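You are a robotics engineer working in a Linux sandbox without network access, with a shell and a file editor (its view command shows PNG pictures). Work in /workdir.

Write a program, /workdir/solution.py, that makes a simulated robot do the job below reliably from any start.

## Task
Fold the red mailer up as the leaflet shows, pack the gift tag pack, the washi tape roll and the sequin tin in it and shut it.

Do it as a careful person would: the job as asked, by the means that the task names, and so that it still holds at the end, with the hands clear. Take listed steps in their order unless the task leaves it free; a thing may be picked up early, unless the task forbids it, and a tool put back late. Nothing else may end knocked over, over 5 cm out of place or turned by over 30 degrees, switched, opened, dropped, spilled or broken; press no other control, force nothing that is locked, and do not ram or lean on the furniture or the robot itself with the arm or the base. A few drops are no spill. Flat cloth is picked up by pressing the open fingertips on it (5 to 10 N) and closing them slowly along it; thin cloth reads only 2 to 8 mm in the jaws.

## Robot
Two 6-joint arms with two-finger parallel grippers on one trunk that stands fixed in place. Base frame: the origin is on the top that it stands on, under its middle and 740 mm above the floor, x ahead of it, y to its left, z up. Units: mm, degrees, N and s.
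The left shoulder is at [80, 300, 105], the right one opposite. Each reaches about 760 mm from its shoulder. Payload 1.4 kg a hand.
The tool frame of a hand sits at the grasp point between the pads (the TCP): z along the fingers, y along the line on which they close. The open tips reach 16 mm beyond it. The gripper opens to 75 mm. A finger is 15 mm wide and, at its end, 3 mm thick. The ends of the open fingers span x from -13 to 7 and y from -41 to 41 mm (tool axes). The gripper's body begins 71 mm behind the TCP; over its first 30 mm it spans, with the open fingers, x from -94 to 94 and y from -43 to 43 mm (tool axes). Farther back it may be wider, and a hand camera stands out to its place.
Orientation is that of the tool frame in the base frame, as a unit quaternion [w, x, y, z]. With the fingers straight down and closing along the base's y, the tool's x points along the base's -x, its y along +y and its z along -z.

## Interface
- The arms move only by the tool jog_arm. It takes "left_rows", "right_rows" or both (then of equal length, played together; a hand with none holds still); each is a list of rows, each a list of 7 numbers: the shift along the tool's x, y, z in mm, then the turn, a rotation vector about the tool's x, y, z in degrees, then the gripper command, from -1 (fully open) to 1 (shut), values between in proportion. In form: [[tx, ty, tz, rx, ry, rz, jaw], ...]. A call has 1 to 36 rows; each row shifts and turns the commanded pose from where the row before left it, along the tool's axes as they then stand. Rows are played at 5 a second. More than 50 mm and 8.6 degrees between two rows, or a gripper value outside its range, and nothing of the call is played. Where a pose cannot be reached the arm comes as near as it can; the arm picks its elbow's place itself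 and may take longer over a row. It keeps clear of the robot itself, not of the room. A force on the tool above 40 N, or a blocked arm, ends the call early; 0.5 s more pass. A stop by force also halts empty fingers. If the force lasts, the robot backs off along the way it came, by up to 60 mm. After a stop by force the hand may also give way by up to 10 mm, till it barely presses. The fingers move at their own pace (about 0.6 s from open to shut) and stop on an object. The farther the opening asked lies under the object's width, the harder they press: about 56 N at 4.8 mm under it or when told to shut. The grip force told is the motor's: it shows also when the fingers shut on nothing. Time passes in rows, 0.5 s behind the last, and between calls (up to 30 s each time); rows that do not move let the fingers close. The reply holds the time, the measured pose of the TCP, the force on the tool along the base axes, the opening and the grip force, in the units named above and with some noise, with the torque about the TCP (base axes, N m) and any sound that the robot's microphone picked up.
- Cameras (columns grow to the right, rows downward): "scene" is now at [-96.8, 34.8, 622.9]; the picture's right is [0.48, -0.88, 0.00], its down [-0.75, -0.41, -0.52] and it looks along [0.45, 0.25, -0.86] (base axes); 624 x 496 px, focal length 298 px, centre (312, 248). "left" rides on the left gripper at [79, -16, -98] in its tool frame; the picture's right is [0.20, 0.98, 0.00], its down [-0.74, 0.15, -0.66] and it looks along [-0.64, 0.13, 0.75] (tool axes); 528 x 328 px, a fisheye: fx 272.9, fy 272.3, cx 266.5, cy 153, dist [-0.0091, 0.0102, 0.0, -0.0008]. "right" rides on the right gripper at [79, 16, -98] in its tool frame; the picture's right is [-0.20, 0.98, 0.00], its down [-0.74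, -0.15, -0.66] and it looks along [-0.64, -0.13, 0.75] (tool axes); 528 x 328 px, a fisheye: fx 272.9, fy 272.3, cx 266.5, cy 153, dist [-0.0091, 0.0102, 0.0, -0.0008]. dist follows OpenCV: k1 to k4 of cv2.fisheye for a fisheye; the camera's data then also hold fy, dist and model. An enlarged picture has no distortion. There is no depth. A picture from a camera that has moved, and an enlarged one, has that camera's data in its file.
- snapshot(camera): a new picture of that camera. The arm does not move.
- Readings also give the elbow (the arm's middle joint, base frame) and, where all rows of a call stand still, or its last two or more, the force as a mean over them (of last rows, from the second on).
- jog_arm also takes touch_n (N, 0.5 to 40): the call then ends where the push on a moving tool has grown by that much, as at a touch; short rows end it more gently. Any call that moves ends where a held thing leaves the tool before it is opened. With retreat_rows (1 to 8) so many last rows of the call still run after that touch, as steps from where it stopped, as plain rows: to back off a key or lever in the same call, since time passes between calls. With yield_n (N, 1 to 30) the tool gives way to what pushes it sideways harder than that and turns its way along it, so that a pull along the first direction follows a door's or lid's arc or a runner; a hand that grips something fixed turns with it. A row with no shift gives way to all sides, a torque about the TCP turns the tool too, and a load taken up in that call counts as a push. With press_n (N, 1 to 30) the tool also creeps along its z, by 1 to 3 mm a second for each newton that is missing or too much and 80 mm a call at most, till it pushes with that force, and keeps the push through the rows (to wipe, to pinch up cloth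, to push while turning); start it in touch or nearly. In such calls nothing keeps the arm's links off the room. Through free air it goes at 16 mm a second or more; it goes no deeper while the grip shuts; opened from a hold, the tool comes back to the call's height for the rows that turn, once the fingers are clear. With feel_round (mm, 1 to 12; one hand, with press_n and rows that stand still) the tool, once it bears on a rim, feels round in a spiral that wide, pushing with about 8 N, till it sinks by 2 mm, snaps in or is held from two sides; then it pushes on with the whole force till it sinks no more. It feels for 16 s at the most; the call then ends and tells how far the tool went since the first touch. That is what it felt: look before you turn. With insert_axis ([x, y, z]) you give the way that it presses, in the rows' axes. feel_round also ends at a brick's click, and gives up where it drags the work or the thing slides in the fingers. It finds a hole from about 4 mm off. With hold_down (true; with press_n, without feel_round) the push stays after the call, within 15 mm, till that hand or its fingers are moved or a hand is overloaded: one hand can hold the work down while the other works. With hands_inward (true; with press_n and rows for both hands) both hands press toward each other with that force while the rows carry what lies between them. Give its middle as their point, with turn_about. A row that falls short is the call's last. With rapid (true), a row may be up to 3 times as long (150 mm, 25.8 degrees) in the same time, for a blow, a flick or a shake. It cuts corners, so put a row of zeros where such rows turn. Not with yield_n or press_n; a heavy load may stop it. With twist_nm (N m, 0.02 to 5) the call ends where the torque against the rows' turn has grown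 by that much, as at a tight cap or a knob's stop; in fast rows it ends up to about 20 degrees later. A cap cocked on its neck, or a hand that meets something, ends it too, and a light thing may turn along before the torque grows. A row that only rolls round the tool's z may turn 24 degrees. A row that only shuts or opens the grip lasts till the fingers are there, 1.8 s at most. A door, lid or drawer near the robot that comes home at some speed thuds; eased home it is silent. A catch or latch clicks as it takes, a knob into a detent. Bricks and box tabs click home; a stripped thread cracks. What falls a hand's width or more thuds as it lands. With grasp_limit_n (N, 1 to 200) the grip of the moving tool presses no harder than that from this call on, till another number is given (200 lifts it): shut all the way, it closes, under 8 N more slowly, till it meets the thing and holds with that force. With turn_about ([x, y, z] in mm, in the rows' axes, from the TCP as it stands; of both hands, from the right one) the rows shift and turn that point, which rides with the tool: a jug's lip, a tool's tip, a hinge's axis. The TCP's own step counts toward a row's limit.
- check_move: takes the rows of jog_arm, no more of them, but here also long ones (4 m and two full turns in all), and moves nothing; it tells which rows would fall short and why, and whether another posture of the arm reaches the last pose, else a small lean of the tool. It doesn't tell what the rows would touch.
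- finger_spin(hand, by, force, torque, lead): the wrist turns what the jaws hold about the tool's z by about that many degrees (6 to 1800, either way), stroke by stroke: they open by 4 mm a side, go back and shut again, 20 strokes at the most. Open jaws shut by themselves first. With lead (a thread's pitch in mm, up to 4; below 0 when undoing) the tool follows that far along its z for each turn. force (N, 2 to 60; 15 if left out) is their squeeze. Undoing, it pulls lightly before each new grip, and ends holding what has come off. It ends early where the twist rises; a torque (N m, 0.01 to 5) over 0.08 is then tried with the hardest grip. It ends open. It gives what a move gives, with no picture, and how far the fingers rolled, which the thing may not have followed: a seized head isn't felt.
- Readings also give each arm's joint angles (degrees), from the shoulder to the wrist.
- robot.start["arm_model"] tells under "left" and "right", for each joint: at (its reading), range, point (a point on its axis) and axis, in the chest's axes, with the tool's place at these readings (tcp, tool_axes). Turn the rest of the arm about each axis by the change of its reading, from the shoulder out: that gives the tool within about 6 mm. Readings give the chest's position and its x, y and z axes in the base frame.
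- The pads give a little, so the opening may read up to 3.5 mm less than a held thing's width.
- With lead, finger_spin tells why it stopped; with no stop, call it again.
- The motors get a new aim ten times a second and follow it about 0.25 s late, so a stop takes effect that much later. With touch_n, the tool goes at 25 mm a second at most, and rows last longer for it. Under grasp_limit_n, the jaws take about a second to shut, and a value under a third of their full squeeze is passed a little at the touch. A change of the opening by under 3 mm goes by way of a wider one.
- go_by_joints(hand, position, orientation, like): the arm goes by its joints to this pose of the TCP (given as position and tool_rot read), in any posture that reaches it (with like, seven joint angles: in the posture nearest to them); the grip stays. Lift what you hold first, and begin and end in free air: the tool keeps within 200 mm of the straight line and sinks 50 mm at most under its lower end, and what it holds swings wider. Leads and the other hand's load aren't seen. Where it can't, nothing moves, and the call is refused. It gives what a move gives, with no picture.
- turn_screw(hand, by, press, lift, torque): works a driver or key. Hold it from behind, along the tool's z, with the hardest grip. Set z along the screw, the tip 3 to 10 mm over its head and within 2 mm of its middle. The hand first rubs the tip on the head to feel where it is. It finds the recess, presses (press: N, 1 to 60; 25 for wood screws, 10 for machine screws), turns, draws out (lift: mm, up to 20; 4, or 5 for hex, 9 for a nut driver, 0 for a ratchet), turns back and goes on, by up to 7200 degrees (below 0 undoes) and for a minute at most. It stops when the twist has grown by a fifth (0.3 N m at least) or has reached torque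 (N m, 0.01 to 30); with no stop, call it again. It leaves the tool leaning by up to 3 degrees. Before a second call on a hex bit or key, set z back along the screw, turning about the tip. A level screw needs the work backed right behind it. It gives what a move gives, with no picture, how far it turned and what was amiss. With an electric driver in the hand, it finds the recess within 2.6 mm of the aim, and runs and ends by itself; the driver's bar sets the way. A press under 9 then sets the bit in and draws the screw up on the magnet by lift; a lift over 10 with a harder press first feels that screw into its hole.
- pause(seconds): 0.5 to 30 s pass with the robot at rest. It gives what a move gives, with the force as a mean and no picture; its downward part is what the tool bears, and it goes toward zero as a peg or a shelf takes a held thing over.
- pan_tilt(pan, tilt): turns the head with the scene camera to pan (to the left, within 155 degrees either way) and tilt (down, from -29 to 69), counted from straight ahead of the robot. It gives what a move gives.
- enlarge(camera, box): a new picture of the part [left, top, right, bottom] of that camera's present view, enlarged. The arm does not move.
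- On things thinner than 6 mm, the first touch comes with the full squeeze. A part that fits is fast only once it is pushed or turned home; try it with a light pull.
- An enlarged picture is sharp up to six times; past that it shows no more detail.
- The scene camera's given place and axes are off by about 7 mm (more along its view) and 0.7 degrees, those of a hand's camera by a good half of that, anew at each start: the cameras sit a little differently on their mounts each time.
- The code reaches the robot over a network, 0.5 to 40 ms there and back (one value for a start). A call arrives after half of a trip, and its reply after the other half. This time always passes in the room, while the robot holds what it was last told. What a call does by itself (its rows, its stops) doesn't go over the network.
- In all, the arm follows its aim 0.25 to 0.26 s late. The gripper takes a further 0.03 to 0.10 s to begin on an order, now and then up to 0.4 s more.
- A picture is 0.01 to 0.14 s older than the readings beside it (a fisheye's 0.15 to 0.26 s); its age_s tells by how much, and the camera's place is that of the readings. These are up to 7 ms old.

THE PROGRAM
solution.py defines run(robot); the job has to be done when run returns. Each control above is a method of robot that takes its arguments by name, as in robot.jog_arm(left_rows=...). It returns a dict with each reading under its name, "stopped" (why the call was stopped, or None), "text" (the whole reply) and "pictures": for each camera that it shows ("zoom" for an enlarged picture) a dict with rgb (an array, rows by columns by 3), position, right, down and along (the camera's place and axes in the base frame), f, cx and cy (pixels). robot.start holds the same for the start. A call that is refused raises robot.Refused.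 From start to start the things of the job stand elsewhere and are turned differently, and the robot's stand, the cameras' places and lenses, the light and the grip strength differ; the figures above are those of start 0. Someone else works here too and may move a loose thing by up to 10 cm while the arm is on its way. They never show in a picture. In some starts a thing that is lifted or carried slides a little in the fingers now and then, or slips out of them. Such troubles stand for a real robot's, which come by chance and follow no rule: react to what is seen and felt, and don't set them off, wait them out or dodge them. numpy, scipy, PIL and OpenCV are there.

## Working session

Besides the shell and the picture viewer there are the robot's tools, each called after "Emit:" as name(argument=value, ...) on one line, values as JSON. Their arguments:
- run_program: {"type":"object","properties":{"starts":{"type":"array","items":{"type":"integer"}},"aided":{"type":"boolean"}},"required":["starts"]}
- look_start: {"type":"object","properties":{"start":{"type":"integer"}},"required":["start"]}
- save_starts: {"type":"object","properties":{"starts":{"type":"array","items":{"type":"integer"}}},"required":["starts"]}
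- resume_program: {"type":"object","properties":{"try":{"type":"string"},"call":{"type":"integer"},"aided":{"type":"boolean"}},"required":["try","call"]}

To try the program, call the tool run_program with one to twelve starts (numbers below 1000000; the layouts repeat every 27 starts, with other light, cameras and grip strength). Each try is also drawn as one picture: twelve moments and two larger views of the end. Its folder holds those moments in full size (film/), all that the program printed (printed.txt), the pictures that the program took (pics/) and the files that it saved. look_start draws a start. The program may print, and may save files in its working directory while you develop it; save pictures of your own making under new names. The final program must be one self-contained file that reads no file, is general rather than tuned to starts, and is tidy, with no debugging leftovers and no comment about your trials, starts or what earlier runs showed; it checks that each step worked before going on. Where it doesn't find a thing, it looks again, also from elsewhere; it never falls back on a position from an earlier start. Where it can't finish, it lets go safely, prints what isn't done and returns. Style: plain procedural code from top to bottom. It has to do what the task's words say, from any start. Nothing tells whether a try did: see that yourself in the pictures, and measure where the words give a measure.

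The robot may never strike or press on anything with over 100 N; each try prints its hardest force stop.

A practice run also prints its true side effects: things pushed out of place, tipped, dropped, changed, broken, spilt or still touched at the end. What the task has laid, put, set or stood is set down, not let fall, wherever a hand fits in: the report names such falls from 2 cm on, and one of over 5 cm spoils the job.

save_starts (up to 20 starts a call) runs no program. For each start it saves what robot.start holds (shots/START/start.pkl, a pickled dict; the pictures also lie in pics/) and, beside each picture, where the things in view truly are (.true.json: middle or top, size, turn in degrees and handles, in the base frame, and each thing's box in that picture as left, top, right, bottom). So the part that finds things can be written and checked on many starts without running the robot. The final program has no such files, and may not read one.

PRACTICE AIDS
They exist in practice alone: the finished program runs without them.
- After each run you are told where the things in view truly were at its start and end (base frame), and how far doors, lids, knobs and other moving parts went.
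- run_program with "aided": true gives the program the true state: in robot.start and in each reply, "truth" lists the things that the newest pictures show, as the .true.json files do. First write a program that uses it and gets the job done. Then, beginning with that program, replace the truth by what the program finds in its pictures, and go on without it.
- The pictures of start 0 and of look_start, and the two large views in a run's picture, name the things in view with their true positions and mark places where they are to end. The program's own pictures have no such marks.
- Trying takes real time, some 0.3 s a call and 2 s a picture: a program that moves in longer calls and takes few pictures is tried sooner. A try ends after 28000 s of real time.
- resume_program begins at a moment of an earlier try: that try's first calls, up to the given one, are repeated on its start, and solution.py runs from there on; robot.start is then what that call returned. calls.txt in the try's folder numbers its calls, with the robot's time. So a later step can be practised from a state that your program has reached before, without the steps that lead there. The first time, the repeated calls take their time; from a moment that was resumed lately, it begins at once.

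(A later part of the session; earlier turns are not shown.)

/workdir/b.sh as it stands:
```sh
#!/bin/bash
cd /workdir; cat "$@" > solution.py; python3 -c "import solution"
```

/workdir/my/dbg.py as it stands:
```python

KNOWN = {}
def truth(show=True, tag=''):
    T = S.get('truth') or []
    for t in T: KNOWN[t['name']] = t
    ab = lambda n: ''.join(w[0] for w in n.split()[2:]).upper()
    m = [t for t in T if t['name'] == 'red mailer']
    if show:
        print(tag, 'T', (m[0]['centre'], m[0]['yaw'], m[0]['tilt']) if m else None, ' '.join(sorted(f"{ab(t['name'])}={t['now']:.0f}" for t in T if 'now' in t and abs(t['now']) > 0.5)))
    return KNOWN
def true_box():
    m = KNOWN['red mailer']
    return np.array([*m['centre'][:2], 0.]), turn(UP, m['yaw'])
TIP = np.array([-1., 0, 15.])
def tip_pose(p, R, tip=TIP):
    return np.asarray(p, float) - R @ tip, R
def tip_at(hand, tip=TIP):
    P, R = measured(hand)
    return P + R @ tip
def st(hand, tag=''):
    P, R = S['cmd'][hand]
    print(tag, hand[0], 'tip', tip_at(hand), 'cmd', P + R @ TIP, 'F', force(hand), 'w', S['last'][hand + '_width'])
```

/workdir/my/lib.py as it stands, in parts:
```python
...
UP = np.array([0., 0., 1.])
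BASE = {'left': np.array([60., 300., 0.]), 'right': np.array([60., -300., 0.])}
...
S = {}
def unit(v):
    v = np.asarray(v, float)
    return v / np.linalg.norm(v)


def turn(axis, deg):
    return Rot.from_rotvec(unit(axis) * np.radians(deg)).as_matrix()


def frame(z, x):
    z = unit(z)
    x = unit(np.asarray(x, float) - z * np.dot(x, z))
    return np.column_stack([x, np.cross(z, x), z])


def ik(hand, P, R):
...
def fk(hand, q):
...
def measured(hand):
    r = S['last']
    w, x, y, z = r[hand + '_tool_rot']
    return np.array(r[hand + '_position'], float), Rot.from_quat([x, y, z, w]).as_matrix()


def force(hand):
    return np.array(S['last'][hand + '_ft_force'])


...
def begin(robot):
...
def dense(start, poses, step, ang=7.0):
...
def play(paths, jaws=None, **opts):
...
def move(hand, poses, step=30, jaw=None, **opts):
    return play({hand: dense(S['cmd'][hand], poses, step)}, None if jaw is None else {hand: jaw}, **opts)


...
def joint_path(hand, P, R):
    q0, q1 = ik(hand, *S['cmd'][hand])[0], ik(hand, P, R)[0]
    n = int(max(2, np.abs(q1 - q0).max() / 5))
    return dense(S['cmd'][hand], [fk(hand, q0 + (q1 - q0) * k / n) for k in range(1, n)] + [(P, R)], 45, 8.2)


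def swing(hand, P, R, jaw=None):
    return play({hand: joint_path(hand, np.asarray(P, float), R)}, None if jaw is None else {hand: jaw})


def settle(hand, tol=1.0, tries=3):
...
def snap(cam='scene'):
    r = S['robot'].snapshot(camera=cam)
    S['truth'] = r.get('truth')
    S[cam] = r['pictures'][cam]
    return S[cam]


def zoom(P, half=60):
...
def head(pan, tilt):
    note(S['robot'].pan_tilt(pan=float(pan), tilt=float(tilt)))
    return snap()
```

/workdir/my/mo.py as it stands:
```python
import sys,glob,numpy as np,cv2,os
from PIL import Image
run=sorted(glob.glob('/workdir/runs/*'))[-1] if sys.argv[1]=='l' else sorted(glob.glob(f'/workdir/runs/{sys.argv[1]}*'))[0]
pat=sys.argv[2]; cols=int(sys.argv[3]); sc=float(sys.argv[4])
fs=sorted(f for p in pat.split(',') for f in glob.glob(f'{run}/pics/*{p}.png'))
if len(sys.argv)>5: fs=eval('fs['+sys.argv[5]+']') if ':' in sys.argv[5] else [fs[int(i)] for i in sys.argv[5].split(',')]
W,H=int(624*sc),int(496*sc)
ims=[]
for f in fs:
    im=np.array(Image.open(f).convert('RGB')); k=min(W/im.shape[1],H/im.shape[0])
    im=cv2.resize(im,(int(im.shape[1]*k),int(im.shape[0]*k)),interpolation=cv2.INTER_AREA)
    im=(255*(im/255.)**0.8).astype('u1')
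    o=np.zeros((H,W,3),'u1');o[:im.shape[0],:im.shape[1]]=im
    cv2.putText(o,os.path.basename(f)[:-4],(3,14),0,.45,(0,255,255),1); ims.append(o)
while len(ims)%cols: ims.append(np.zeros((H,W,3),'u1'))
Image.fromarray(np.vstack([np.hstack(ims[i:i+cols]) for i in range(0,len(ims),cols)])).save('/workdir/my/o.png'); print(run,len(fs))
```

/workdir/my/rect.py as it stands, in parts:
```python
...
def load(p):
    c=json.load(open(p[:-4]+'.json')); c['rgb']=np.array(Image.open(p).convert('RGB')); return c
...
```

Emit:
run_program(starts=[22], aided=true)

```text
start 22: the program ran to its end; ended at 38 s after 40 calls; force stops 0; side effects: parcel is still touched; parcel left inner is still touched; picture: runs/007_start22/film.png
truly, at the start (base frame, mm): red mailer middle [305.0, 182.0, 2.0], turned 116.0 degrees; gift tag pack middle [425.0, 554.0, 14.0], turned -115.0 degrees; red mailer inside top [302.0, 180.0, 3.0], turned 116.0 degrees; washi tape roll middle [345.0, 596.0, 14.0], turned -118.0 degrees; sequin tin middle [265.0, 638.0, 14.0], turned -118.0 degrees; red mailer right inner wall middle [216.0, 363.0, 2.0], turned to 0.0 degrees (shut 90.0, open 0.0); small kit board middle [345.0, 596.0, 3.0], turned -118.0 degrees; red mailer right wall top middle [231.0, 332.0, 2.0], turned to 0.0 degrees (shut 90.0, open 0.0); red mailer right outer wall middle [247.0, 300.0, 2.0], turned to 0.0 degrees (shut 90.0, open 0.0); red mailer right front ear middle [334.0, 333.0, 2.0], turned to -0.0 degrees (shut 90.0, open 0.0); red mailer left inner wall middle [395.0, 1.0, 2.0], turned to 0.0 degrees (shut 90.0, open 0.0); red mailer right back ear middle [168.0, 251.0, 2.0], turned to 0.0 degrees (shut 90.0, open 0.0); red mailer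 left wall top middle [379.0, 33.0, 2.0], turned to 0.0 degrees (shut 90.0, open 0.0); red mailer left back ear middle [277.0, 31.0, 2.0], turned to 0.0 degrees (shut 90.0, open 0.0); mailer leaflet middle [-141.0, 314.0, 133.0], turned 86.0 degrees; red mailer right lid wing middle [88.0, 199.0, 2.0], turned to 0.0 degrees (shut 90.0, open 0.0)
truly, at the end (base frame, mm): red mailer middle [298.0, 196.0, 2.0], turned 117.0 degrees; gift tag pack middle [425.0, 554.0, 14.0], turned -115.0 degrees; red mailer inside top [294.0, 194.0, 3.0], turned 117.0 degrees; washi tape roll middle [345.0, 596.0, 14.0], turned -118.0 degrees; sequin tin middle [265.0, 638.0, 14.0], turned -118.0 degrees; red mailer left inner wall middle [390.0, 16.0, 2.0], turned to -0.0 degrees (shut 90.0, open 0.0); red mailer left wall top middle [374.0, 48.0, 2.0], turned to -0.0 degrees (shut 90.0, open 0.0); red mailer back wall middle [214.0, 153.0, 2.0], turned to 0.0 degrees (shut 90.0, open 0.0); red mailer front wall middle [381.0, 239.0, 2.0], turned to 0.1 degrees (shut 90.0, open 0.0); red mailer left outer wall middle [358.0, 80.0, 2.0], turned to 0.0 degrees (shut 90.0, open 0.0); red mailer right outer wall middle [238.0, 312.0, 2.0], turned to 0.0 degrees (shut 90.0, open 0.0); red mailer left back ear middle [271.0, 45.0, 2.0], turned to 0.0 degrees (shut 90.0, open 0.0); red mailer left front ear middle [436.0, 130.0, 2.0], turned to 0.0 degrees (shut 90.0, open 0.0); red mailer right back ear middle [159.0, 262.0, 2.0], turned to 0.0 degrees (shut 90.0, open 0.0); red mailer right front ear middle [324.0, 347.0, 2.0], turned to 0.0 degrees (shut 90.0, open 0.0); red mailer right wall top middle [221.0, 344.0, 2.0], turned to -0.0 degrees (shut 90.0, open 0.0)
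truly, parts that move: red mailer right inner wall turns from 90 (shut) to 0 (open) degrees: 0 at the start, 0 to 0 on the way, 0 at the end; red mailer right wall top turns from 90 (shut) to 0 (open) degrees: 0 at the start, 0 to 0 on the way, -0 at the end; red mailer right outer wall turns from 90 (shut) to 0 (open) degrees: 0 at the start, 0 to 0 on the way, 0 at the end; red mailer right front ear turns from 90 (shut) to 0 (open) degrees: -0 at the start, -0 to -0 on the way, 0 at the end; red mailer left inner wall turns from 90 (shut) to 0 (open) degrees: 0 at the start, 0 to 0 on the way, -0 at the end; red mailer right back ear turns from 90 (shut) to 0 (open) degrees: 0 at the start, 0 to 0 on the way, 0 at the end; red mailer left wall top turns from 90 (shut) to 0 (open) degrees: 0 at the start, 0 to 0 on the way, -0 at the end; red mailer left back ear turns from 90 (shut) to 0 (open) degrees: 0 at the start, 0 to 0 on the way, 0 at the end
 T ([305.0, 182.0, 2.0], 116.0, 0) 
 l tip [304.4 182.2  17.6] cmd [305. 182.  20.] F [ 3.3 -1.1  0. ] w 0.0
10 l tip [307.4 181.4  12.4] cmd [305. 182.  10.] F [0.2 0.  0.8] w 0.0
6 l tip [307.9 181.4  10.7] cmd [305. 182.   6.] F [ 0.6 -0.8  1.1] w 0.0
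3 l tip [307.1 181.6   7. ] cmd [305. 182.   3.] F [ 0.  -0.1  0.8] w 0.0
0 l tip [307.2 181.4   4.1] cmd [305. 182.   0.] F [ 0.4 -0.1  0.2] w 0.0
-3 l tip [307.2 181.4   3.9] cmd [305. 182.  -3.] F [0.2 0.2 4.1] w 0.0
-6 l tip [307.1 181.3   3.7] cmd [305. 182.  -6.] F [ 1.2 -1.2  7.1] w 0.0
-9 l tip [307.2 181.4   3.6] cmd [305. 182.  -9.] F [ 1.9 -0.9 10. ] w 0.0
(array([ 18.4,  58.1,  58.3,  72.6,  49.4, -11.7]), np.float64(15.439456731468283)) (array([ 16.8,  39. ,  93.4,  58.4,  49.1, 165.8]), np.float64(-47.8266292118945))
UNREACH right 8 9 (array([ 18.4,  55.9,  44.2,  88.9,  49.4, -11.7]), np.float64(-0.9047673628352726))
 r tip [415.  -42.2  19.9] cmd [414.6 -42.7  20. ] F [-3.2  0.3 -0.3] w 0.0
10 r tip [417.  -41.6  15.4] cmd [414.6 -42.7  10. ] F [0.8 0.2 1.5] w 0.0
6 r tip [417.2 -41.6  12.6] cmd [414.6 -42.7   6. ] F [ 0.8 -0.5  1.1] w 0.0
3 r tip [417.1 -41.5   8.2] cmd [414.6 -42.7   3. ] F [0.3 0.1 1.8] w 0.0
0 r tip [416.5 -41.9   4.4] cmd [414.6 -42.7   0. ] F [ 0.  -0.2  0.3] w 0.0
-3 r tip [416.5 -41.8   2.5] cmd [414.6 -42.7  -3. ] F [-0.4  0.3  1.6] w 0.0
-6 r tip [416.7 -41.9   2.3] cmd [414.6 -42.7  -6. ] F [-1.4 -1.4  2.2] w 0.0
10 r tip [416.5 -39.3   2.4] cmd [410.2 -33.7  -5. ] F [ 5.4 -2.8  2.8] w 0.0
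 T ([305.0, 182.0, 2.0], 116.0, 0) 
20 r tip [415.3 -34.4   2.4] cmd [405.8 -24.7  -5. ] F [ 5.8 -3.2  4.7] w 0.0
 T ([305.0, 182.0, 2.0], 116.0, 0) 
25 r tip [414.1 -30.    2.6] cmd [403.6 -20.2  -5. ] F [ 3.4 -1.8  1.6] w 0.0
 T ([305.0, 182.0, 2.0], 116.0, 0) 
30 r tip [412.7 -25.6   2.6] cmd [401.4 -15.7  -5. ] F [ 3.6 -1.1  1. ] w 0.0
 T ([305.0, 182.0, 2.0], 116.0, 0) 
35 r tip [411.7 -22.7   2.3] cmd [399.2 -11.2  -5. ] F [ 4.3 -3.6  5. ] w 0.0
 T ([305.0, 182.0, 2.0], 116.0, 0) 
45 r tip [410.9 -20.8   2.4] cmd [394.9  -2.3  -5. ] F [ 6.7 -7.6  5.1] w 0.0
 T ([305.0, 183.0, 2.0], 116.0, 0) 
60 r tip [406.5  -6.5   2.6] cmd [388.3  11.2  -5. ] F [ 6.1 -6.5  6.2] w 0.0
 T ([298.0, 196.0, 2.0], 117.0, 0)
```

```bash
cd /workdir; head -20 $(ls -d runs/* | tail -1)/printed.txt; python3 my/mo.py l zoom 4 0.55
```

```text
 T ([305.0, 182.0, 2.0], 116.0, 0) 
 l tip [304.4 182.2  17.6] cmd [305. 182.  20.] F [ 3.3 -1.1  0. ] w 0.0
10 l tip [307.4 181.4  12.4] cmd [305. 182.  10.] F [0.2 0.  0.8] w 0.0
6 l tip [307.9 181.4  10.7] cmd [305. 182.   6.] F [ 0.6 -0.8  1.1] w 0.0
3 l tip [307.1 181.6   7. ] cmd [305. 182.   3.] F [ 0.  -0.1  0.8] w 0.0
0 l tip [307.2 181.4   4.1] cmd [305. 182.   0.] F [ 0.4 -0.1  0.2] w 0.0
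-3 l tip [307.2 181.4   3.9] cmd [305. 182.  -3.] F [0.2 0.2 4.1] w 0.0
-6 l tip [307.1 181.3   3.7] cmd [305. 182.  -6.] F [ 1.2 -1.2  7.1] w 0.0
-9 l tip [307.2 181.4   3.6] cmd [305. 182.  -9.] F [ 1.9 -0.9 10. ] w 0.0
(array([ 18.4,  58.1,  58.3,  72.6,  49.4, -11.7]), np.float64(15.439456731468283)) (array([ 16.8,  39. ,  93.4,  58.4,  49.1, 165.8]), np.float64(-47.8266292118945))
UNREACH right 8 9 (array([ 18.4,  55.9,  44.2,  88.9,  49.4, -11.7]), np.float64(-0.9047673628352726))
 r tip [415.  -42.2  19.9] cmd [414.6 -42.7  20. ] F [-3.2  0.3 -0.3] w 0.0
10 r tip [417.  -41.6  15.4] cmd [414.6 -42.7  10. ] F [0.8 0.2 1.5] w 0.0
6 r tip [417.2 -41.6  12.6] cmd [414.6 -42.7   6. ] F [ 0.8 -0.5  1.1] w 0.0
3 r tip [417.1 -41.5   8.2] cmd [414.6 -42.7   3. ] F [0.3 0.1 1.8] w 0.0
0 r tip [416.5 -41.9   4.4] cmd [414.6 -42.7   0. ] F [ 0.  -0.2  0.3] w 0.0
-3 r tip [416.5 -41.8   2.5] cmd [414.6 -42.7  -3. ] F [-0.4  0.3  1.6] w 0.0
-6 r tip [416.7 -41.9   2.3] cmd [414.6 -42.7  -6. ] F [-1.4 -1.4  2.2] w 0.0
10 r tip [416.5 -39.3   2.4] cmd [410.2 -33.7  -5. ] F [ 5.4 -2.8  2.8] w 0.0
 T ([305.0, 182.0, 2.0], 116.0, 0) 
/workdir/runs/007_start22 8
```

View /workdir/my/o.png

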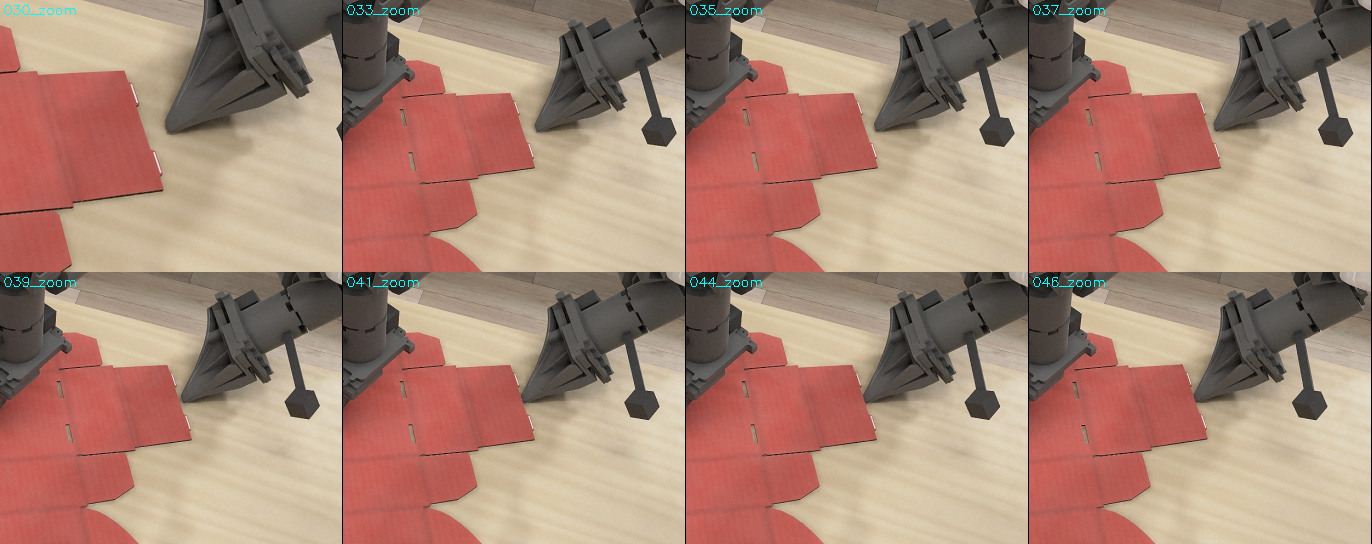

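```bash
cd /workdir; cat > my/e2.py <<'E'
def run(robot):
    begin(robot)
    head(20,55); truth()
    C,B=true_box(); ex,ey=B[:,0],B[:,1]
    R=frame(-UP,BASE['left']-C)
    swing('left',*tip_pose(C+50*ex+80*UP,R),jaw=1)
    move('left',[tip_pose(C+50*ex+20*UP,R)]); settle('left')
    move('left',[tip_pose(C+50*ex-12*UP,R)],step=5)
    z=unit(ex*np.sin(np.radians(50))-UP*np.cos(np.radians(50)))
    R=frame(z,ey)
    p=C-245*ex
    swing('right',*tip_pose(p+60*UP,R),jaw=1)
    move('right',[tip_pose(p+20*UP,R)]); settle('right')
    move('right',[tip_pose(p-3*UP,R)],step=4); st('right')
    move('right',[tip_pose(p-3*UP+33*ex,R)],step=3); st('right')
    for d,h in [(33,2),(33,6),(34,10),(36,15),(40,22),(46,30),(56,38),(66,44),(80,45),(95,45),(110,45),(125,45)]:
        move('right',[tip_pose(p+h*UP+d*ex,R)],step=2); st('right',(d,h))
        zoom(p+60*ex+30*UP,80); truth()
    move('right',[tip_pose(p+45*UP,R)],step=10)
    zoom(p+60*ex+30*UP,80); truth()
E
./b.sh my/lib.py my/dbg.py my/e2.py
```

```text
(no output)
```

Emit:
run_program(starts=[22], aided=true)

```text
start 22: the program ran to its end; ended at 42 s after 39 calls; force stops 0; side effects: parcel is still touched; picture: runs/008_start22/film.png
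truly, at the start (base frame, mm): red mailer middle [305.0, 182.0, 2.0], turned 116.0 degrees; gift tag pack middle [425.0, 554.0, 14.0], turned -115.0 degrees; red mailer inside top [302.0, 180.0, 3.0], turned 116.0 degrees; washi tape roll middle [345.0, 596.0, 14.0], turned -118.0 degrees; sequin tin middle [265.0, 638.0, 14.0], turned -118.0 degrees; red mailer right inner wall middle [216.0, 363.0, 2.0], turned to 0.0 degrees (shut 90.0, open 0.0); small kit board middle [345.0, 596.0, 3.0], turned -118.0 degrees; red mailer right wall top middle [231.0, 332.0, 2.0], turned to 0.0 degrees (shut 90.0, open 0.0); red mailer right outer wall middle [247.0, 300.0, 2.0], turned to 0.0 degrees (shut 90.0, open 0.0); red mailer right front ear middle [334.0, 333.0, 2.0], turned to -0.0 degrees (shut 90.0, open 0.0); red mailer left inner wall middle [395.0, 1.0, 2.0], turned to 0.0 degrees (shut 90.0, open 0.0); red mailer right back ear middle [168.0, 251.0, 2.0], turned to 0.0 degrees (shut 90.0, open 0.0); red mailer left wall top middle [379.0, 33.0, 2.0], turned to 0.0 degrees (shut 90.0, open 0.0); red mailer left back ear middle [277.0, 31.0, 2.0], turned to 0.0 degrees (shut 90.0, open 0.0); mailer leaflet middle [-141.0, 314.0, 133.0], turned 86.0 degrees; red mailer right lid wing middle [88.0, 199.0, 2.0], turned to 0.0 degrees (shut 90.0, open 0.0)
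truly, at the end (base frame, mm): red mailer middle [280.0, 228.0, 2.0], turned 118.0 degrees; gift tag pack middle [425.0, 554.0, 14.0], turned -115.0 degrees; red mailer inside top [277.0, 226.0, 3.0], turned 118.0 degrees; washi tape roll middle [345.0, 596.0, 14.0], turned -118.0 degrees; sequin tin middle [265.0, 638.0, 14.0], turned -118.0 degrees; red mailer front wall middle [363.0, 271.0, 2.0], turned to 0.2 degrees (shut 90.0, open 0.0); red mailer back wall middle [197.0, 184.0, 2.0], turned to 0.0 degrees (shut 90.0, open 0.0); red mailer left inner wall middle [375.0, 49.0, 2.0], turned to -0.3 degrees (shut 90.0, open 0.0); red mailer right outer wall middle [219.0, 344.0, 2.0], turned to 0.3 degrees (shut 90.0, open 0.0); red mailer right front ear middle [305.0, 379.0, 2.0], turned to 0.1 degrees (shut 90.0, open 0.0); red mailer right back ear middle [141.0, 293.0, 2.0], turned to 0.1 degrees (shut 90.0, open 0.0); red mailer left wall top middle [358.0, 80.0, 2.0], turned to -0.2 degrees (shut 90.0, open 0.0); red mailer left outer wall middle [342.0, 112.0, 2.0], turned to 0.6 degrees (shut 90.0, open 0.0); red mailer right wall top middle [202.0, 375.0, 2.0], turned to -0.0 degrees (shut 90.0, open 0.0); red mailer left front ear middle [420.0, 163.0, 2.0], turned to 0.0 degrees (shut 90.0, open 0.0); red mailer left back ear middle [256.0, 76.0, 2.0], turned to 0.0 degrees (shut 90.0, open 0.0)
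truly, parts that move: red mailer right inner wall turns from 90 (shut) to 0 (open) degrees: 0 at the start, 0 to 0 on the way, -0 at the end; red mailer right wall top turns from 90 (shut) to 0 (open) degrees: 0 at the start, 0 to 0 on the way, -0 at the end; red mailer right outer wall turns from 90 (shut) to 0 (open) degrees: 0 at the start, 0 to 0.3 on the way, 0.3 at the end; red mailer right front ear turns from 90 (shut) to 0 (open) degrees: -0 at the start, -0 to 0.1 on the way, 0.1 at the end; red mailer left inner wall turns from 90 (shut) to 0 (open) degrees: 0 at the start, -0.3 to 11.2 on the way, -0.3 at the end; red mailer right back ear turns from 90 (shut) to 0 (open) degrees: 0 at the start, 0 to 0.1 on the way, 0.1 at the end; red mailer left wall top turns from 90 (shut) to 0 (open) degrees: 0 at the start, -0.2 to 10.6 on the way, -0.2 at the end; red mailer left back ear turns from 90 (shut) to 0 (open) degrees: 0 at the start, 0 to 0 on the way, 0 at the end
 T ([305.0, 182.0, 2.0], 116.0, 0) 
 r tip [413.7 -37.6   2.2] cmd [412.4 -38.2  -3. ] F [ 2.  -1.5  2.7] w 0.0
 r tip [409.5 -22.6   2.4] cmd [397.9  -8.5  -3. ] F [ 6.  -8.4  6.2] w 0.0
(33, 2) r tip [409.4 -22.6   2.7] cmd [397.9  -8.5   2. ] F [ 3.  -7.7  3.8] w 0.0
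 T ([305.0, 182.0, 2.0], 116.0, 0) 
(33, 6) r tip [409.1 -22.9   3.1] cmd [397.9  -8.5   6. ] F [ 4.  -7.6  4. ] w 0.0
 T ([305.0, 182.0, 2.0], 116.0, 0) 
(34, 10) r tip [408.9 -22.9   3.2] cmd [397.5  -7.6  10. ] F [ 1.9 -6.8  2.9] w 0.0
 T ([305.0, 182.0, 2.0], 116.0, 0) 
(36, 15) r tip [408.7 -22.6   3.3] cmd [396.6  -5.8  15. ] F [ 1.5 -7.1  2.2] w 0.0
 T ([305.0, 182.0, 2.0], 116.0, 0) 
(40, 22) r tip [407.8 -21.4   4. ] cmd [394.9  -2.3  22. ] F [ 4.  -5.3  0.9] w 0.0
 T ([305.0, 184.0, 2.0], 116.0, 0) 
(46, 30) r tip [405.2 -18.2   5.1] cmd [392.2   3.1  30. ] F [ 3.2 -6.  -1.4] w 0.0
 T ([303.0, 187.0, 2.0], 116.0, 0) 
(56, 38) r tip [402.6 -11.5  11.5] cmd [387.9  12.1  38. ] F [ 4.3 -6.5 -0.1] w 0.0
 T ([300.0, 193.0, 2.0], 116.0, 0) LIW=2 LWT=2
(66, 44) r tip [399.5  -4.1  19.4] cmd [383.5  21.1  44. ] F [ 3.4 -8.1 -0.2] w 0.0
 T ([297.0, 199.0, 2.0], 116.0, 0) LIW=7 LWT=6
(80, 45) r tip [396.    7.   26.4] cmd [377.3  33.7  45. ] F [ 6.6 -7.7  1.8] w 0.0
 T ([293.0, 206.0, 2.0], 117.0, 0) LIW=10 LWT=10
(95, 45) r tip [390.6  20.1  29.1] cmd [370.8  47.2  45. ] F [ 5.5 -7.7  1.7] w 0.0
 T ([286.0, 218.0, 2.0], 117.0, 0) LIW=11 LWT=11
(110, 45) r tip [361.1  63.   34.7] cmd [364.2  60.7  45. ] F [0.7 1.3 0.1] w 0.0
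 T ([280.0, 228.0, 2.0], 118.0, 0) LOW=1
(125, 45) r tip [358.7  72.5  34.8] cmd [357.6  74.1  45. ] F [4.3 0.8 0.8] w 0.0
 T ([280.0, 228.0, 2.0], 118.0, 0) LOW=1
 T ([280.0, 228.0, 2.0], 118.0, 0) LOW=1
```

```bash
cd /workdir; head -14 $(ls -d runs/* | tail -1)/printed.txt; python3 my/mo.py l zoom 5 0.42
```

```text
 T ([305.0, 182.0, 2.0], 116.0, 0) 
 r tip [413.7 -37.6   2.2] cmd [412.4 -38.2  -3. ] F [ 2.  -1.5  2.7] w 0.0
 r tip [409.5 -22.6   2.4] cmd [397.9  -8.5  -3. ] F [ 6.  -8.4  6.2] w 0.0
(33, 2) r tip [409.4 -22.6   2.7] cmd [397.9  -8.5   2. ] F [ 3.  -7.7  3.8] w 0.0
 T ([305.0, 182.0, 2.0], 116.0, 0) 
(33, 6) r tip [409.1 -22.9   3.1] cmd [397.9  -8.5   6. ] F [ 4.  -7.6  4. ] w 0.0
 T ([305.0, 182.0, 2.0], 116.0, 0) 
(34, 10) r tip [408.9 -22.9   3.2] cmd [397.5  -7.6  10. ] F [ 1.9 -6.8  2.9] w 0.0
 T ([305.0, 182.0, 2.0], 116.0, 0) 
(36, 15) r tip [408.7 -22.6   3.3] cmd [396.6  -5.8  15. ] F [ 1.5 -7.1  2.2] w 0.0
 T ([305.0, 182.0, 2.0], 116.0, 0) 
(40, 22) r tip [407.8 -21.4   4. ] cmd [394.9  -2.3  22. ] F [ 4.  -5.3  0.9] w 0.0
 T ([305.0, 184.0, 2.0], 116.0, 0) 
(46, 30) r tip [405.2 -18.2   5.1] cmd [392.2   3.1  30. ] F [ 3.2 -6.  -1.4] w 0.0
/workdir/runs/008_start22 13
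```

View /workdir/my/o.png

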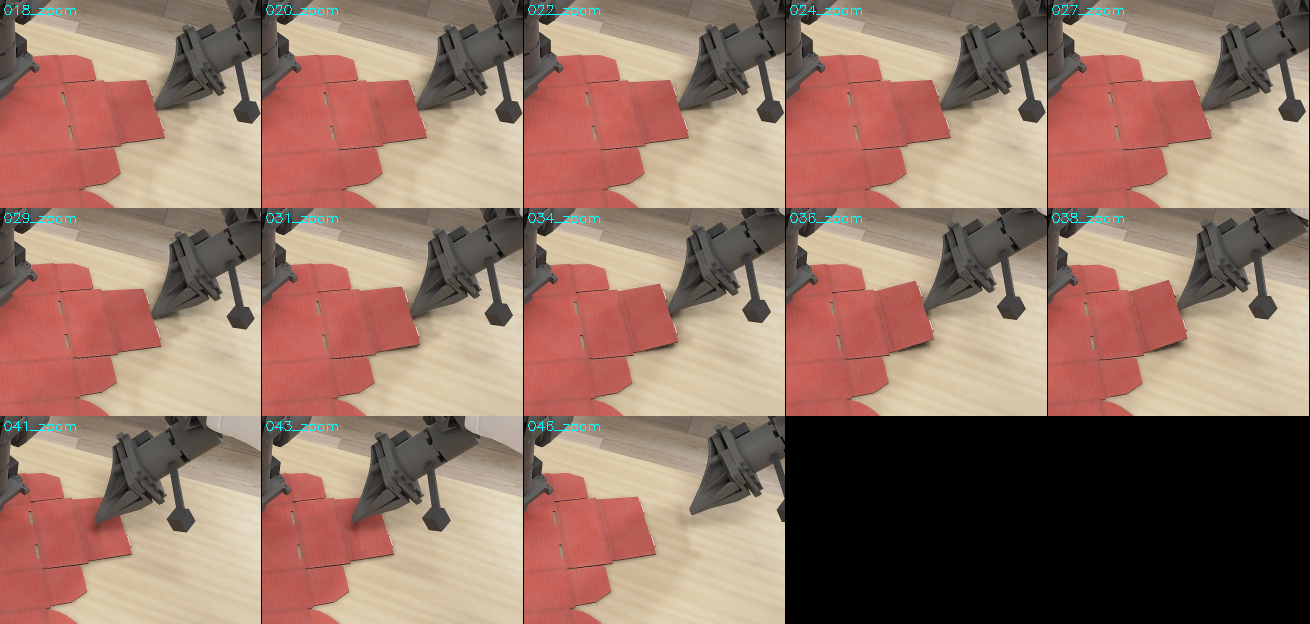

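```bash
cd /workdir; cat >> my/dbg.py <<'E'
LOG = []
_note = note
def note(r):
    if 'cmd' in S: LOG.append((dict(S['cmd']), {k: v for k, v in r.items() if k not in ('pictures', 'text')}))
    return _note(r)
def dump(): pickle.dump(LOG, open('log.pkl', 'wb'))
E
cat > my/e3.py <<'E'
def run(robot):
    begin(robot)
    head(22,55); truth()
    C,B=true_box(); ex,ey=B[:,0],B[:,1]
    R=frame(-UP,BASE['right']-C)
    h=C+100*ey-30*ex
    swing('right',*tip_pose(h+80*UP,R),jaw=1)
    move('right',[tip_pose(h+20*UP,R)]); settle('right')
    move('right',[tip_pose(h-25*UP,R)],step=5); st('right')
    R=frame(-UP*np.cos(.17)+ey*np.sin(.17),ex)
    pad=np.array([-1,37.5*np.sign(R[:,1]@-ey),15])
    pt=lambda y,z:tip_pose(C+30*ex+y*ey+z*UP,R,pad)
    def s(tag): 
        print(tag,B.T@(tip_at('left',pad)-C),'F',B.T@force('left'),end=' '); zoom(C-60*ey+30*UP,80); truth()
    swing('left',*pt(-135,70),jaw=-1)
    move('left',[pt(-135,20)]); settle('left')
    move('left',[pt(-135,-5)],step=4); s('down')
    move('left',[pt(-113,-5)],step=3); s('in')
    for a in [10,20,30,45,60]:
        move('left',[pt(-61.5-52*np.cos(np.radians(a)),56*np.sin(np.radians(a)))],step=2); s(a)
    move('left',[pt(-75,45)],step=4); s('push')
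    move('left',[pt(-140,45)],step=6); s('rel')
    move('left',[pt(-140,10),pt(-100,10),pt(-80,25),pt(-58,40)],step=6); s('push')
    move('left',[pt(-140,40)],step=6); s('rel')
    move('left',[pt(-120,20),pt(-80,25),pt(-58,40),pt(-30,40)],step=6); s('push')
    move('left',[pt(-140,40)],step=6); s('rel')
    robot.pause(seconds=20); s('wait')
    dump()
E
./b.sh my/lib.py my/dbg.py my/e3.py
```

```text
(no output)
```

Emit:
run_program(starts=[22], aided=true)

```text
start 22: the program ran to its end; ended at 63 s after 37 calls; force stops 0; side effects: parcel back is still touched; picture: runs/009_start22/film.png
truly, at the start (base frame, mm): red mailer middle [305.0, 182.0, 2.0], turned 116.0 degrees; gift tag pack middle [425.0, 554.0, 14.0], turned -115.0 degrees; red mailer inside top [302.0, 180.0, 3.0], turned 116.0 degrees; washi tape roll middle [345.0, 596.0, 14.0], turned -118.0 degrees; sequin tin middle [265.0, 638.0, 14.0], turned -118.0 degrees; red mailer right inner wall middle [216.0, 363.0, 2.0], turned to 0.0 degrees (shut 90.0, open 0.0); small kit board middle [345.0, 596.0, 3.0], turned -118.0 degrees; red mailer right wall top middle [231.0, 332.0, 2.0], turned to 0.0 degrees (shut 90.0, open 0.0); red mailer right outer wall middle [247.0, 300.0, 2.0], turned to 0.0 degrees (shut 90.0, open 0.0); red mailer right front ear middle [334.0, 333.0, 2.0], turned to -0.0 degrees (shut 90.0, open 0.0); red mailer left inner wall middle [395.0, 1.0, 2.0], turned to 0.0 degrees (shut 90.0, open 0.0); red mailer right back ear middle [168.0, 251.0, 2.0], turned to 0.0 degrees (shut 90.0, open 0.0); red mailer left wall top middle [379.0, 33.0, 2.0], turned to 0.0 degrees (shut 90.0, open 0.0); red mailer left back ear middle [277.0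, 31.0, 2.0], turned to 0.0 degrees (shut 90.0, open 0.0); mailer leaflet middle [-141.0, 314.0, 133.0], turned 86.0 degrees; red mailer right lid wing middle [88.0, 199.0, 2.0], turned to 0.0 degrees (shut 90.0, open 0.0)
truly, at the end (base frame, mm): red mailer middle [307.0, 183.0, 2.0], turned 116.0 degrees; gift tag pack middle [425.0, 554.0, 14.0], turned -115.0 degrees; red mailer inside top [303.0, 181.0, 3.0], turned 116.0 degrees; washi tape roll middle [345.0, 596.0, 14.0], turned -118.0 degrees; sequin tin middle [265.0, 638.0, 14.0], turned -118.0 degrees; red mailer back wall middle [222.0, 141.0, 2.0], turned to -0.0 degrees (shut 90.0, open 0.0); red mailer front wall middle [391.0, 225.0, 2.0], turned to 0.4 degrees (shut 90.0, open 0.0); red mailer left back ear middle [278.0, 32.0, 2.0], turned to 0.1 degrees (shut 90.0, open 0.0); red mailer lid middle [140.0, 100.0, 2.0], turned to 0.0 degrees (shut 90.0, open 0.0); red mailer right front ear middle [335.0, 334.0, 2.0], turned to -0.0 degrees (shut 90.0, open 0.0); red mailer left lid wing middle [188.0, 0.0, 2.0], turned to 0.1 degrees (shut 90.0, open 0.0); red mailer left outer wall middle [365.0, 66.0, 2.0], turned to 0.0 degrees (shut 90.0, open 0.0); red mailer right back ear middle [169.0, 252.0, 2.0], turned to 0.0 degrees (shut 90.0, open 0.0); red mailer right outer wall middle [248.0, 301.0, 2.0], turned to -0.0 degrees (shut 90.0, open 0.0); red mailer left front ear middle [444.0, 115.0, 2.0], turned to -0.0 degrees (shut 90.0, open 0.0); red mailer right lid wing middle [89.0, 200.0, 2.0], turned to 0.0 degrees (shut 90.0, open 0.0)
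truly, parts that move: red mailer right inner wall turns from 90 (shut) to 0 (open) degrees: 0 at the start, 0 to 0 on the way, 0 at the end; red mailer right wall top turns from 90 (shut) to 0 (open) degrees: 0 at the start, 0 to 0 on the way, 0 at the end; red mailer right outer wall turns from 90 (shut) to 0 (open) degrees: 0 at the start, 0 to 0 on the way, -0 at the end; red mailer right front ear turns from 90 (shut) to 0 (open) degrees: -0 at the start, -0.1 to -0 on the way, -0 at the end; red mailer left inner wall turns from 90 (shut) to 0 (open) degrees: 0 at the start, 0 to 0 on the way, -0 at the end; red mailer right back ear turns from 90 (shut) to 0 (open) degrees: 0 at the start, 0 to 0 on the way, 0 at the end; red mailer left wall top turns from 90 (shut) to 0 (open) degrees: 0 at the start, 0 to 0 on the way, -0 at the end; red mailer left back ear turns from 90 (shut) to 0 (open) degrees: 0 at the start, 0 to 0.1 on the way, 0.1 at the end
 T ([305.0, 182.0, 2.0], 116.0, 0) 
UNREACH right 12 13 (array([ 67.3,  63.8,  13.8, 102.5,  -0. ,   4.3]), np.float64(-15.61947395907578))
STOP None [('right hand out of reach, approached as far as the arm can', 'row 5 (row 5: joint 4 at its end (1 is at the shoulder); short by 13.0 mm and 2.0 degrees)')]
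 r tip [228.  113.2   3.1] cmd [228.3 111.2 -25. ] F [ 0.5 -1.1 11.3] w 0.0
down [  30.8 -135.     0.4] F [-0.  -1.   5.8]  T ([305.0, 182.0, 2.0], 116.0, 0) 
in [  30.5 -132.7    0.1] F [-0.4 -5.6  5.1]  T ([305.0, 182.0, 2.0], 116.0, 0) 
10 [  30.  -125.1    0.9] F [ 1.9 -0.8 -1.5]  T ([305.0, 182.0, 2.0], 116.0, 0) 
20 [  29.8 -124.6    7.9] F [ 0.4 -3.  -1. ]  T ([305.0, 182.0, 4.0], 116.0, 2) BW=2
30 [  30.1 -124.2   15.6] F [-0.1 -2.7 -1.8]  T ([305.0, 182.0, 6.0], 116.0, 4) BW=4 FW=1
45 [  29.7 -122.2   31. ] F [ 1.6 -5.4 -1.9]  T ([305.0, 182.0, 11.0], 116.0, 8) BW=8 FW=3
60 [  29.8 -121.7   32.7] F [ 2.3 -5.3 -2. ]  T ([305.0, 182.0, 11.0], 116.0, 9) BW=9 FW=3
STOP None [('left hand out of reach, approached as far as the arm can', 'row 1 (row 1: the arm would meet the other arm; short by 3.0 mm and 0.0 degrees)')]
push [  29.8 -121.7   32.8] F [ 1.3 -5.3 -1. ]  T ([305.0, 182.0, 11.0], 116.0, 9) BW=9 FW=3
rel [  30.6 -112.7   47.7] F [ 1.8  3.8 -0.8]  T ([305.0, 182.0, 2.0], 116.0, 0) 
STOP None [('left hand out of reach, approached as far as the arm can', 'row 16 (row 16: the arm would meet the other arm; short by 5.0 mm and 0.0 degrees)')]
push [ 29.2 -68.9  18.1] F [-1.2 -3.5  0.4]  T ([305.0, 182.0, 2.0], 116.0, 0) 
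rel [  28.2 -133.2   43.4] F [ 1.3  1.  -0.3]  T ([307.0, 183.0, 2.0], 116.0, 0) 
STOP None [('left hand out of reach, approached as far as the arm can', 'row 13 (row 13: the arm would meet the other arm; short by 4.0 mm and 0.0 degrees)')]
push [ 31.9 -77.9  26.5] F [ 0.7 -2.5  0.3]  T ([307.0, 183.0, 2.0], 116.0, 0) 
rel [  27.  -133.3   44.9] F [1.2 2.7 0.4]  T ([307.0, 183.0, 2.0], 116.0, 0) 
wait [  27.  -133.3   44.9] F [1.2 2.7 0.4]  T ([307.0, 183.0, 2.0], 116.0, 0)
```

```bash
cd /workdir; head -4 $(ls -d runs/* | tail -1)/printed.txt; python3 my/mo.py l zoom 5 0.42
```

```text
 T ([305.0, 182.0, 2.0], 116.0, 0) 
UNREACH right 12 13 (array([ 67.3,  63.8,  13.8, 102.5,  -0. ,   4.3]), np.float64(-15.61947395907578))
STOP None [('right hand out of reach, approached as far as the arm can', 'row 5 (row 5: joint 4 at its end (1 is at the shoulder); short by 13.0 mm and 2.0 degrees)')]
 r tip [228.  113.2   3.1] cmd [228.3 111.2 -25. ] F [ 0.5 -1.1 11.3] w 0.0
/workdir/runs/009_start22 14
```

View /workdir/my/o.png

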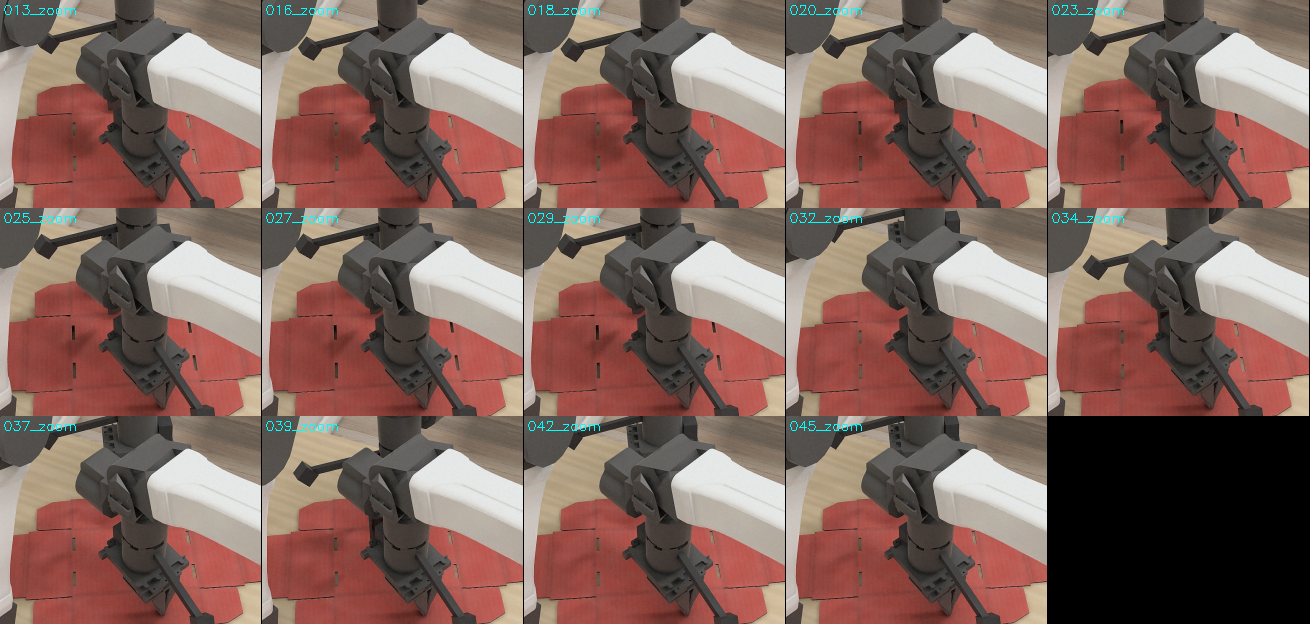

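```bash
cd /workdir; cat >> my/lib.py <<'E'


def jacobian(hand, q):
    P0, R0 = fk(hand, q)
    J = np.zeros((6, 6))
    for i in range(6):
        P, R = fk(hand, q + 0.01 * np.eye(6)[i])
        J[:, i] = np.r_[P - P0, Rot.from_matrix(R @ R0.T).as_rotvec()] / np.radians(0.01)
    return J
E
cat > my/stiff.py <<'E'
import sys,glob;sys.path.insert(0,'/workdir/my')
from lib import *
np.set_printoptions(precision=2)
L=pickle.load(open(glob.glob(f'/workdir/runs/{sys.argv[1]}*/**/log.pkl',recursive=True)[0],'rb'))
for h in ['left','right']:
  seen=set()
  for cmd,r in L:
    S['last']=r; q=ik(h,*measured(h))[0]; qc=ik(h,*cmd[h])[0]
    k=tuple(np.round(cmd[h][0]))
    if k in seen: continue
    seen.add(k)
    tau=jacobian(h,q).T@np.r_[r[h+'_ft_force'],1000*np.array(r[h+'_wrist_torque'])]/1000
    print(h[0],(q-qc).round(1),tau.round(2),r[h+'_ft_force'])
E
python3 my/stiff.py 009
```

```text
l [-0.  0. -0.  0.  0. -0.] [ 0.05  0.08  0.06 -0.02  0.02  0.03] [-0.2, 0.2, -0.3]
l [ 0.3 -0.4  0.1 -0.1  0.3  0.7] [ 0.08 -0.03  0.21  0.22  0.08  0.01] [-0.9, 0.5, 0.1]
l [ 0.  -0.6 -0.8  0.6  0.3  0.2] [ 0.3  -0.12  0.36  0.46  0.2  -0.02] [-1.4, 1.2, 0.8]
l [-0.  -0.5 -0.5  0.9  0.2 -0.2] [ 0.18 -1.96 -1.43  0.02  0.31 -0.01] [0.9, 0.4, 5.8]
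l [ 0.6 -0.  -1.  -1.9  2.8  0.4] [ 0.87 -2.11 -2.65 -1.05  0.82  0.26] [5.2, 2.1, 5.1]
l [ 0.3  1.   0.8 -3.5  1.9  0.4] [ 0.62  0.4   0.37 -0.03  0.36  0.08] [-0.1, 2.1, -1.5]
l [ 0.5  1.4  0.8 -3.9  1.8  0.6] [ 0.62  0.05 -0.55 -0.63  0.38  0.18] [2.5, 1.7, -1.0]
l [ 0.9  1.5  0.8 -4.5  1.9  1. ] [ 0.47  0.29 -0.43 -0.7   0.2   0.14] [2.5, 1.1, -1.8]
l [ 1.   1.3  0.4 -4.8  3.   1. ] [ 1.35  0.33 -0.6  -0.87  0.75  0.28] [4.1, 3.8, -1.9]
l [ 2.1  3.1 -0.4 -5.9  3.2  2.1] [ 1.62  0.38 -0.45 -0.78  0.8   0.19] [3.8, 4.4, -2.0]
l [ 3.6  5.  -3.6 -4.3  3.3  3.5] [ 1.3   0.06 -0.83 -0.88  0.73  0.24] [4.2, 3.5, -1.0]
l [-1.4 -1.   1.1  3.6 -2.5 -1.6] [-0.2   0.31  1.2   0.84 -0.14 -0.18] [-4.2, 0.0, -0.8]
l [ 3.1  7.1 -3.8  1.2 -2.8  3.3] [ 0.43 -0.24 -1.05 -0.69  0.19  0.13] [3.7, 0.5, 0.4]
l [-0.6 -1.4  1.1 -0.1 -0.6 -1. ] [ 0.15  0.16  0.51  0.37  0.07 -0.04] [-1.5, 0.7, -0.3]
l [ 6.5  8.  -6.7 -0.2  0.9  6.6] [ 0.61 -0.11 -0.44 -0.27  0.29  0.1 ] [2.0, 1.7, 0.3]
r [ 0.  -0.1  0.1 -0.1 -0.  -0.1] [-0.28  0.12 -0.06 -0.15 -0.16 -0.02] [0.6, -0.8, -0.3]
r [-42.9 -26.8  41.8 -15.5   0.5  -2.7] [-0.15  0.24  0.42  0.31 -0.04 -0.01] [-1.1, -0.9, -0.7]
r [-0.5  0.7 -1.   0.7  0.5  0.1] [-0.14  1.    1.61  1.37 -0.03 -0.01] [-2.1, -5.7, -1.4]
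r [-0.  -1.5 -3.7  4.3  0.4  0.1] [-0.42 -4.71 -2.19  0.66 -0.06 -0.01] [0.5, -1.1, 11.3]
```

```bash
cd /workdir; cat >> my/lib.py <<'E'


STIFF = np.array([80., 80, 60, 10, 12, 10]) * 1000
TIP = np.array([-1., 0, 15.])


def pose_at(hand, p, R, F=None, tip=TIP):
    P = np.asarray(p, float) - R @ tip
    if F is None:
        return P, R
    q = ik(hand, P, R)[0]
    tau = jacobian(hand, q).T @ np.r_[F, np.cross(R @ tip, F)]
    return fk(hand, q + np.degrees(tau / STIFF))


def leaning(hand, p, tilt, roll=0):
    r = unit((np.asarray(p) - BASE[hand]) * [1, 1, 0])
    z = -UP * np.cos(np.radians(tilt)) + r * np.sin(np.radians(tilt))
    return frame(z, turn(z, roll) @ -r)


def both(left, right, step=30, jaws=None, **opts):
    paths = {'left': [], 'right': []}
    at = dict(S['cmd'])
    for a, b in zip(left, right):
        n = max(len(dense(at['left'], [a], step)), len(dense(at['right'], [b], step)))
        for h, (P, R) in (('left', a), ('right', b)):
            P0, R0 = at[h]
            rv = Rot.from_matrix(R0.T @ R).as_rotvec()
            paths[h] += [(P0 + (P - P0) * k / n, R0 @ Rot.from_rotvec(rv * k / n).as_matrix()) for k in range(1, n + 1)]
            at[h] = P, R
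    return play(paths, jaws, **opts)


def drag(C0, a0, C1, a1, spots, press=5):
    n = int(max(2, np.linalg.norm(C1 - C0) / 10, abs(a1 - a0) / 3))
    track = {h: [C0 + (C1 - C0) * k / n + turn(UP, a0 + (a1 - a0) * k / n) @ np.r_[spots[h], 3] for k in range(n + 1)] for h in BASE}
    tilt = lambda h, p: np.interp(np.linalg.norm(p - BASE[h]), [150, 300, 600], [5, 20, 40])
    at = lambda h, p, F=None: pose_at(h, p, leaning(h, p, tilt(h, p)), F)
    play({h: joint_path(h, *at(h, track[h][0] + 60 * UP)) for h in BASE}, {h: 1 for h in BASE})
    both(*[[at(h, track[h][0] + 10 * UP), at(h, track[h][0], -press * UP)] for h in BASE], step=8)
    both(*[[at(h, p, -press * UP + 0.45 * press * unit(p - o)) for o, p in zip(track[h], track[h][1:])] for h in BASE], step=15)
    both(*[[at(h, track[h][-1], -press * UP), at(h, track[h][-1] + 10 * UP), at(h, track[h][-1] + 60 * UP)] for h in BASE], step=8)
E
sed -i '/^TIP = /d' my/dbg.py
cat > my/e4.py <<'E'
def run(robot):
    begin(robot)
    head(10,60); truth()
    C,B=true_box()
    drag(C,116,np.array([250,20,0.]),58,{'left':[125,30],'right':[-125,0]})
    snap(); truth()
    C,B=true_box()
    drag(C,KNOWN['red mailer']['yaw'],np.array([250,-60,0.]),0,{'left':[40,190],'right':[-40,-95]})
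    snap(); truth()
    dump()
E
./b.sh my/lib.py my/dbg.py my/e4.py
```

```text
(no output)
```

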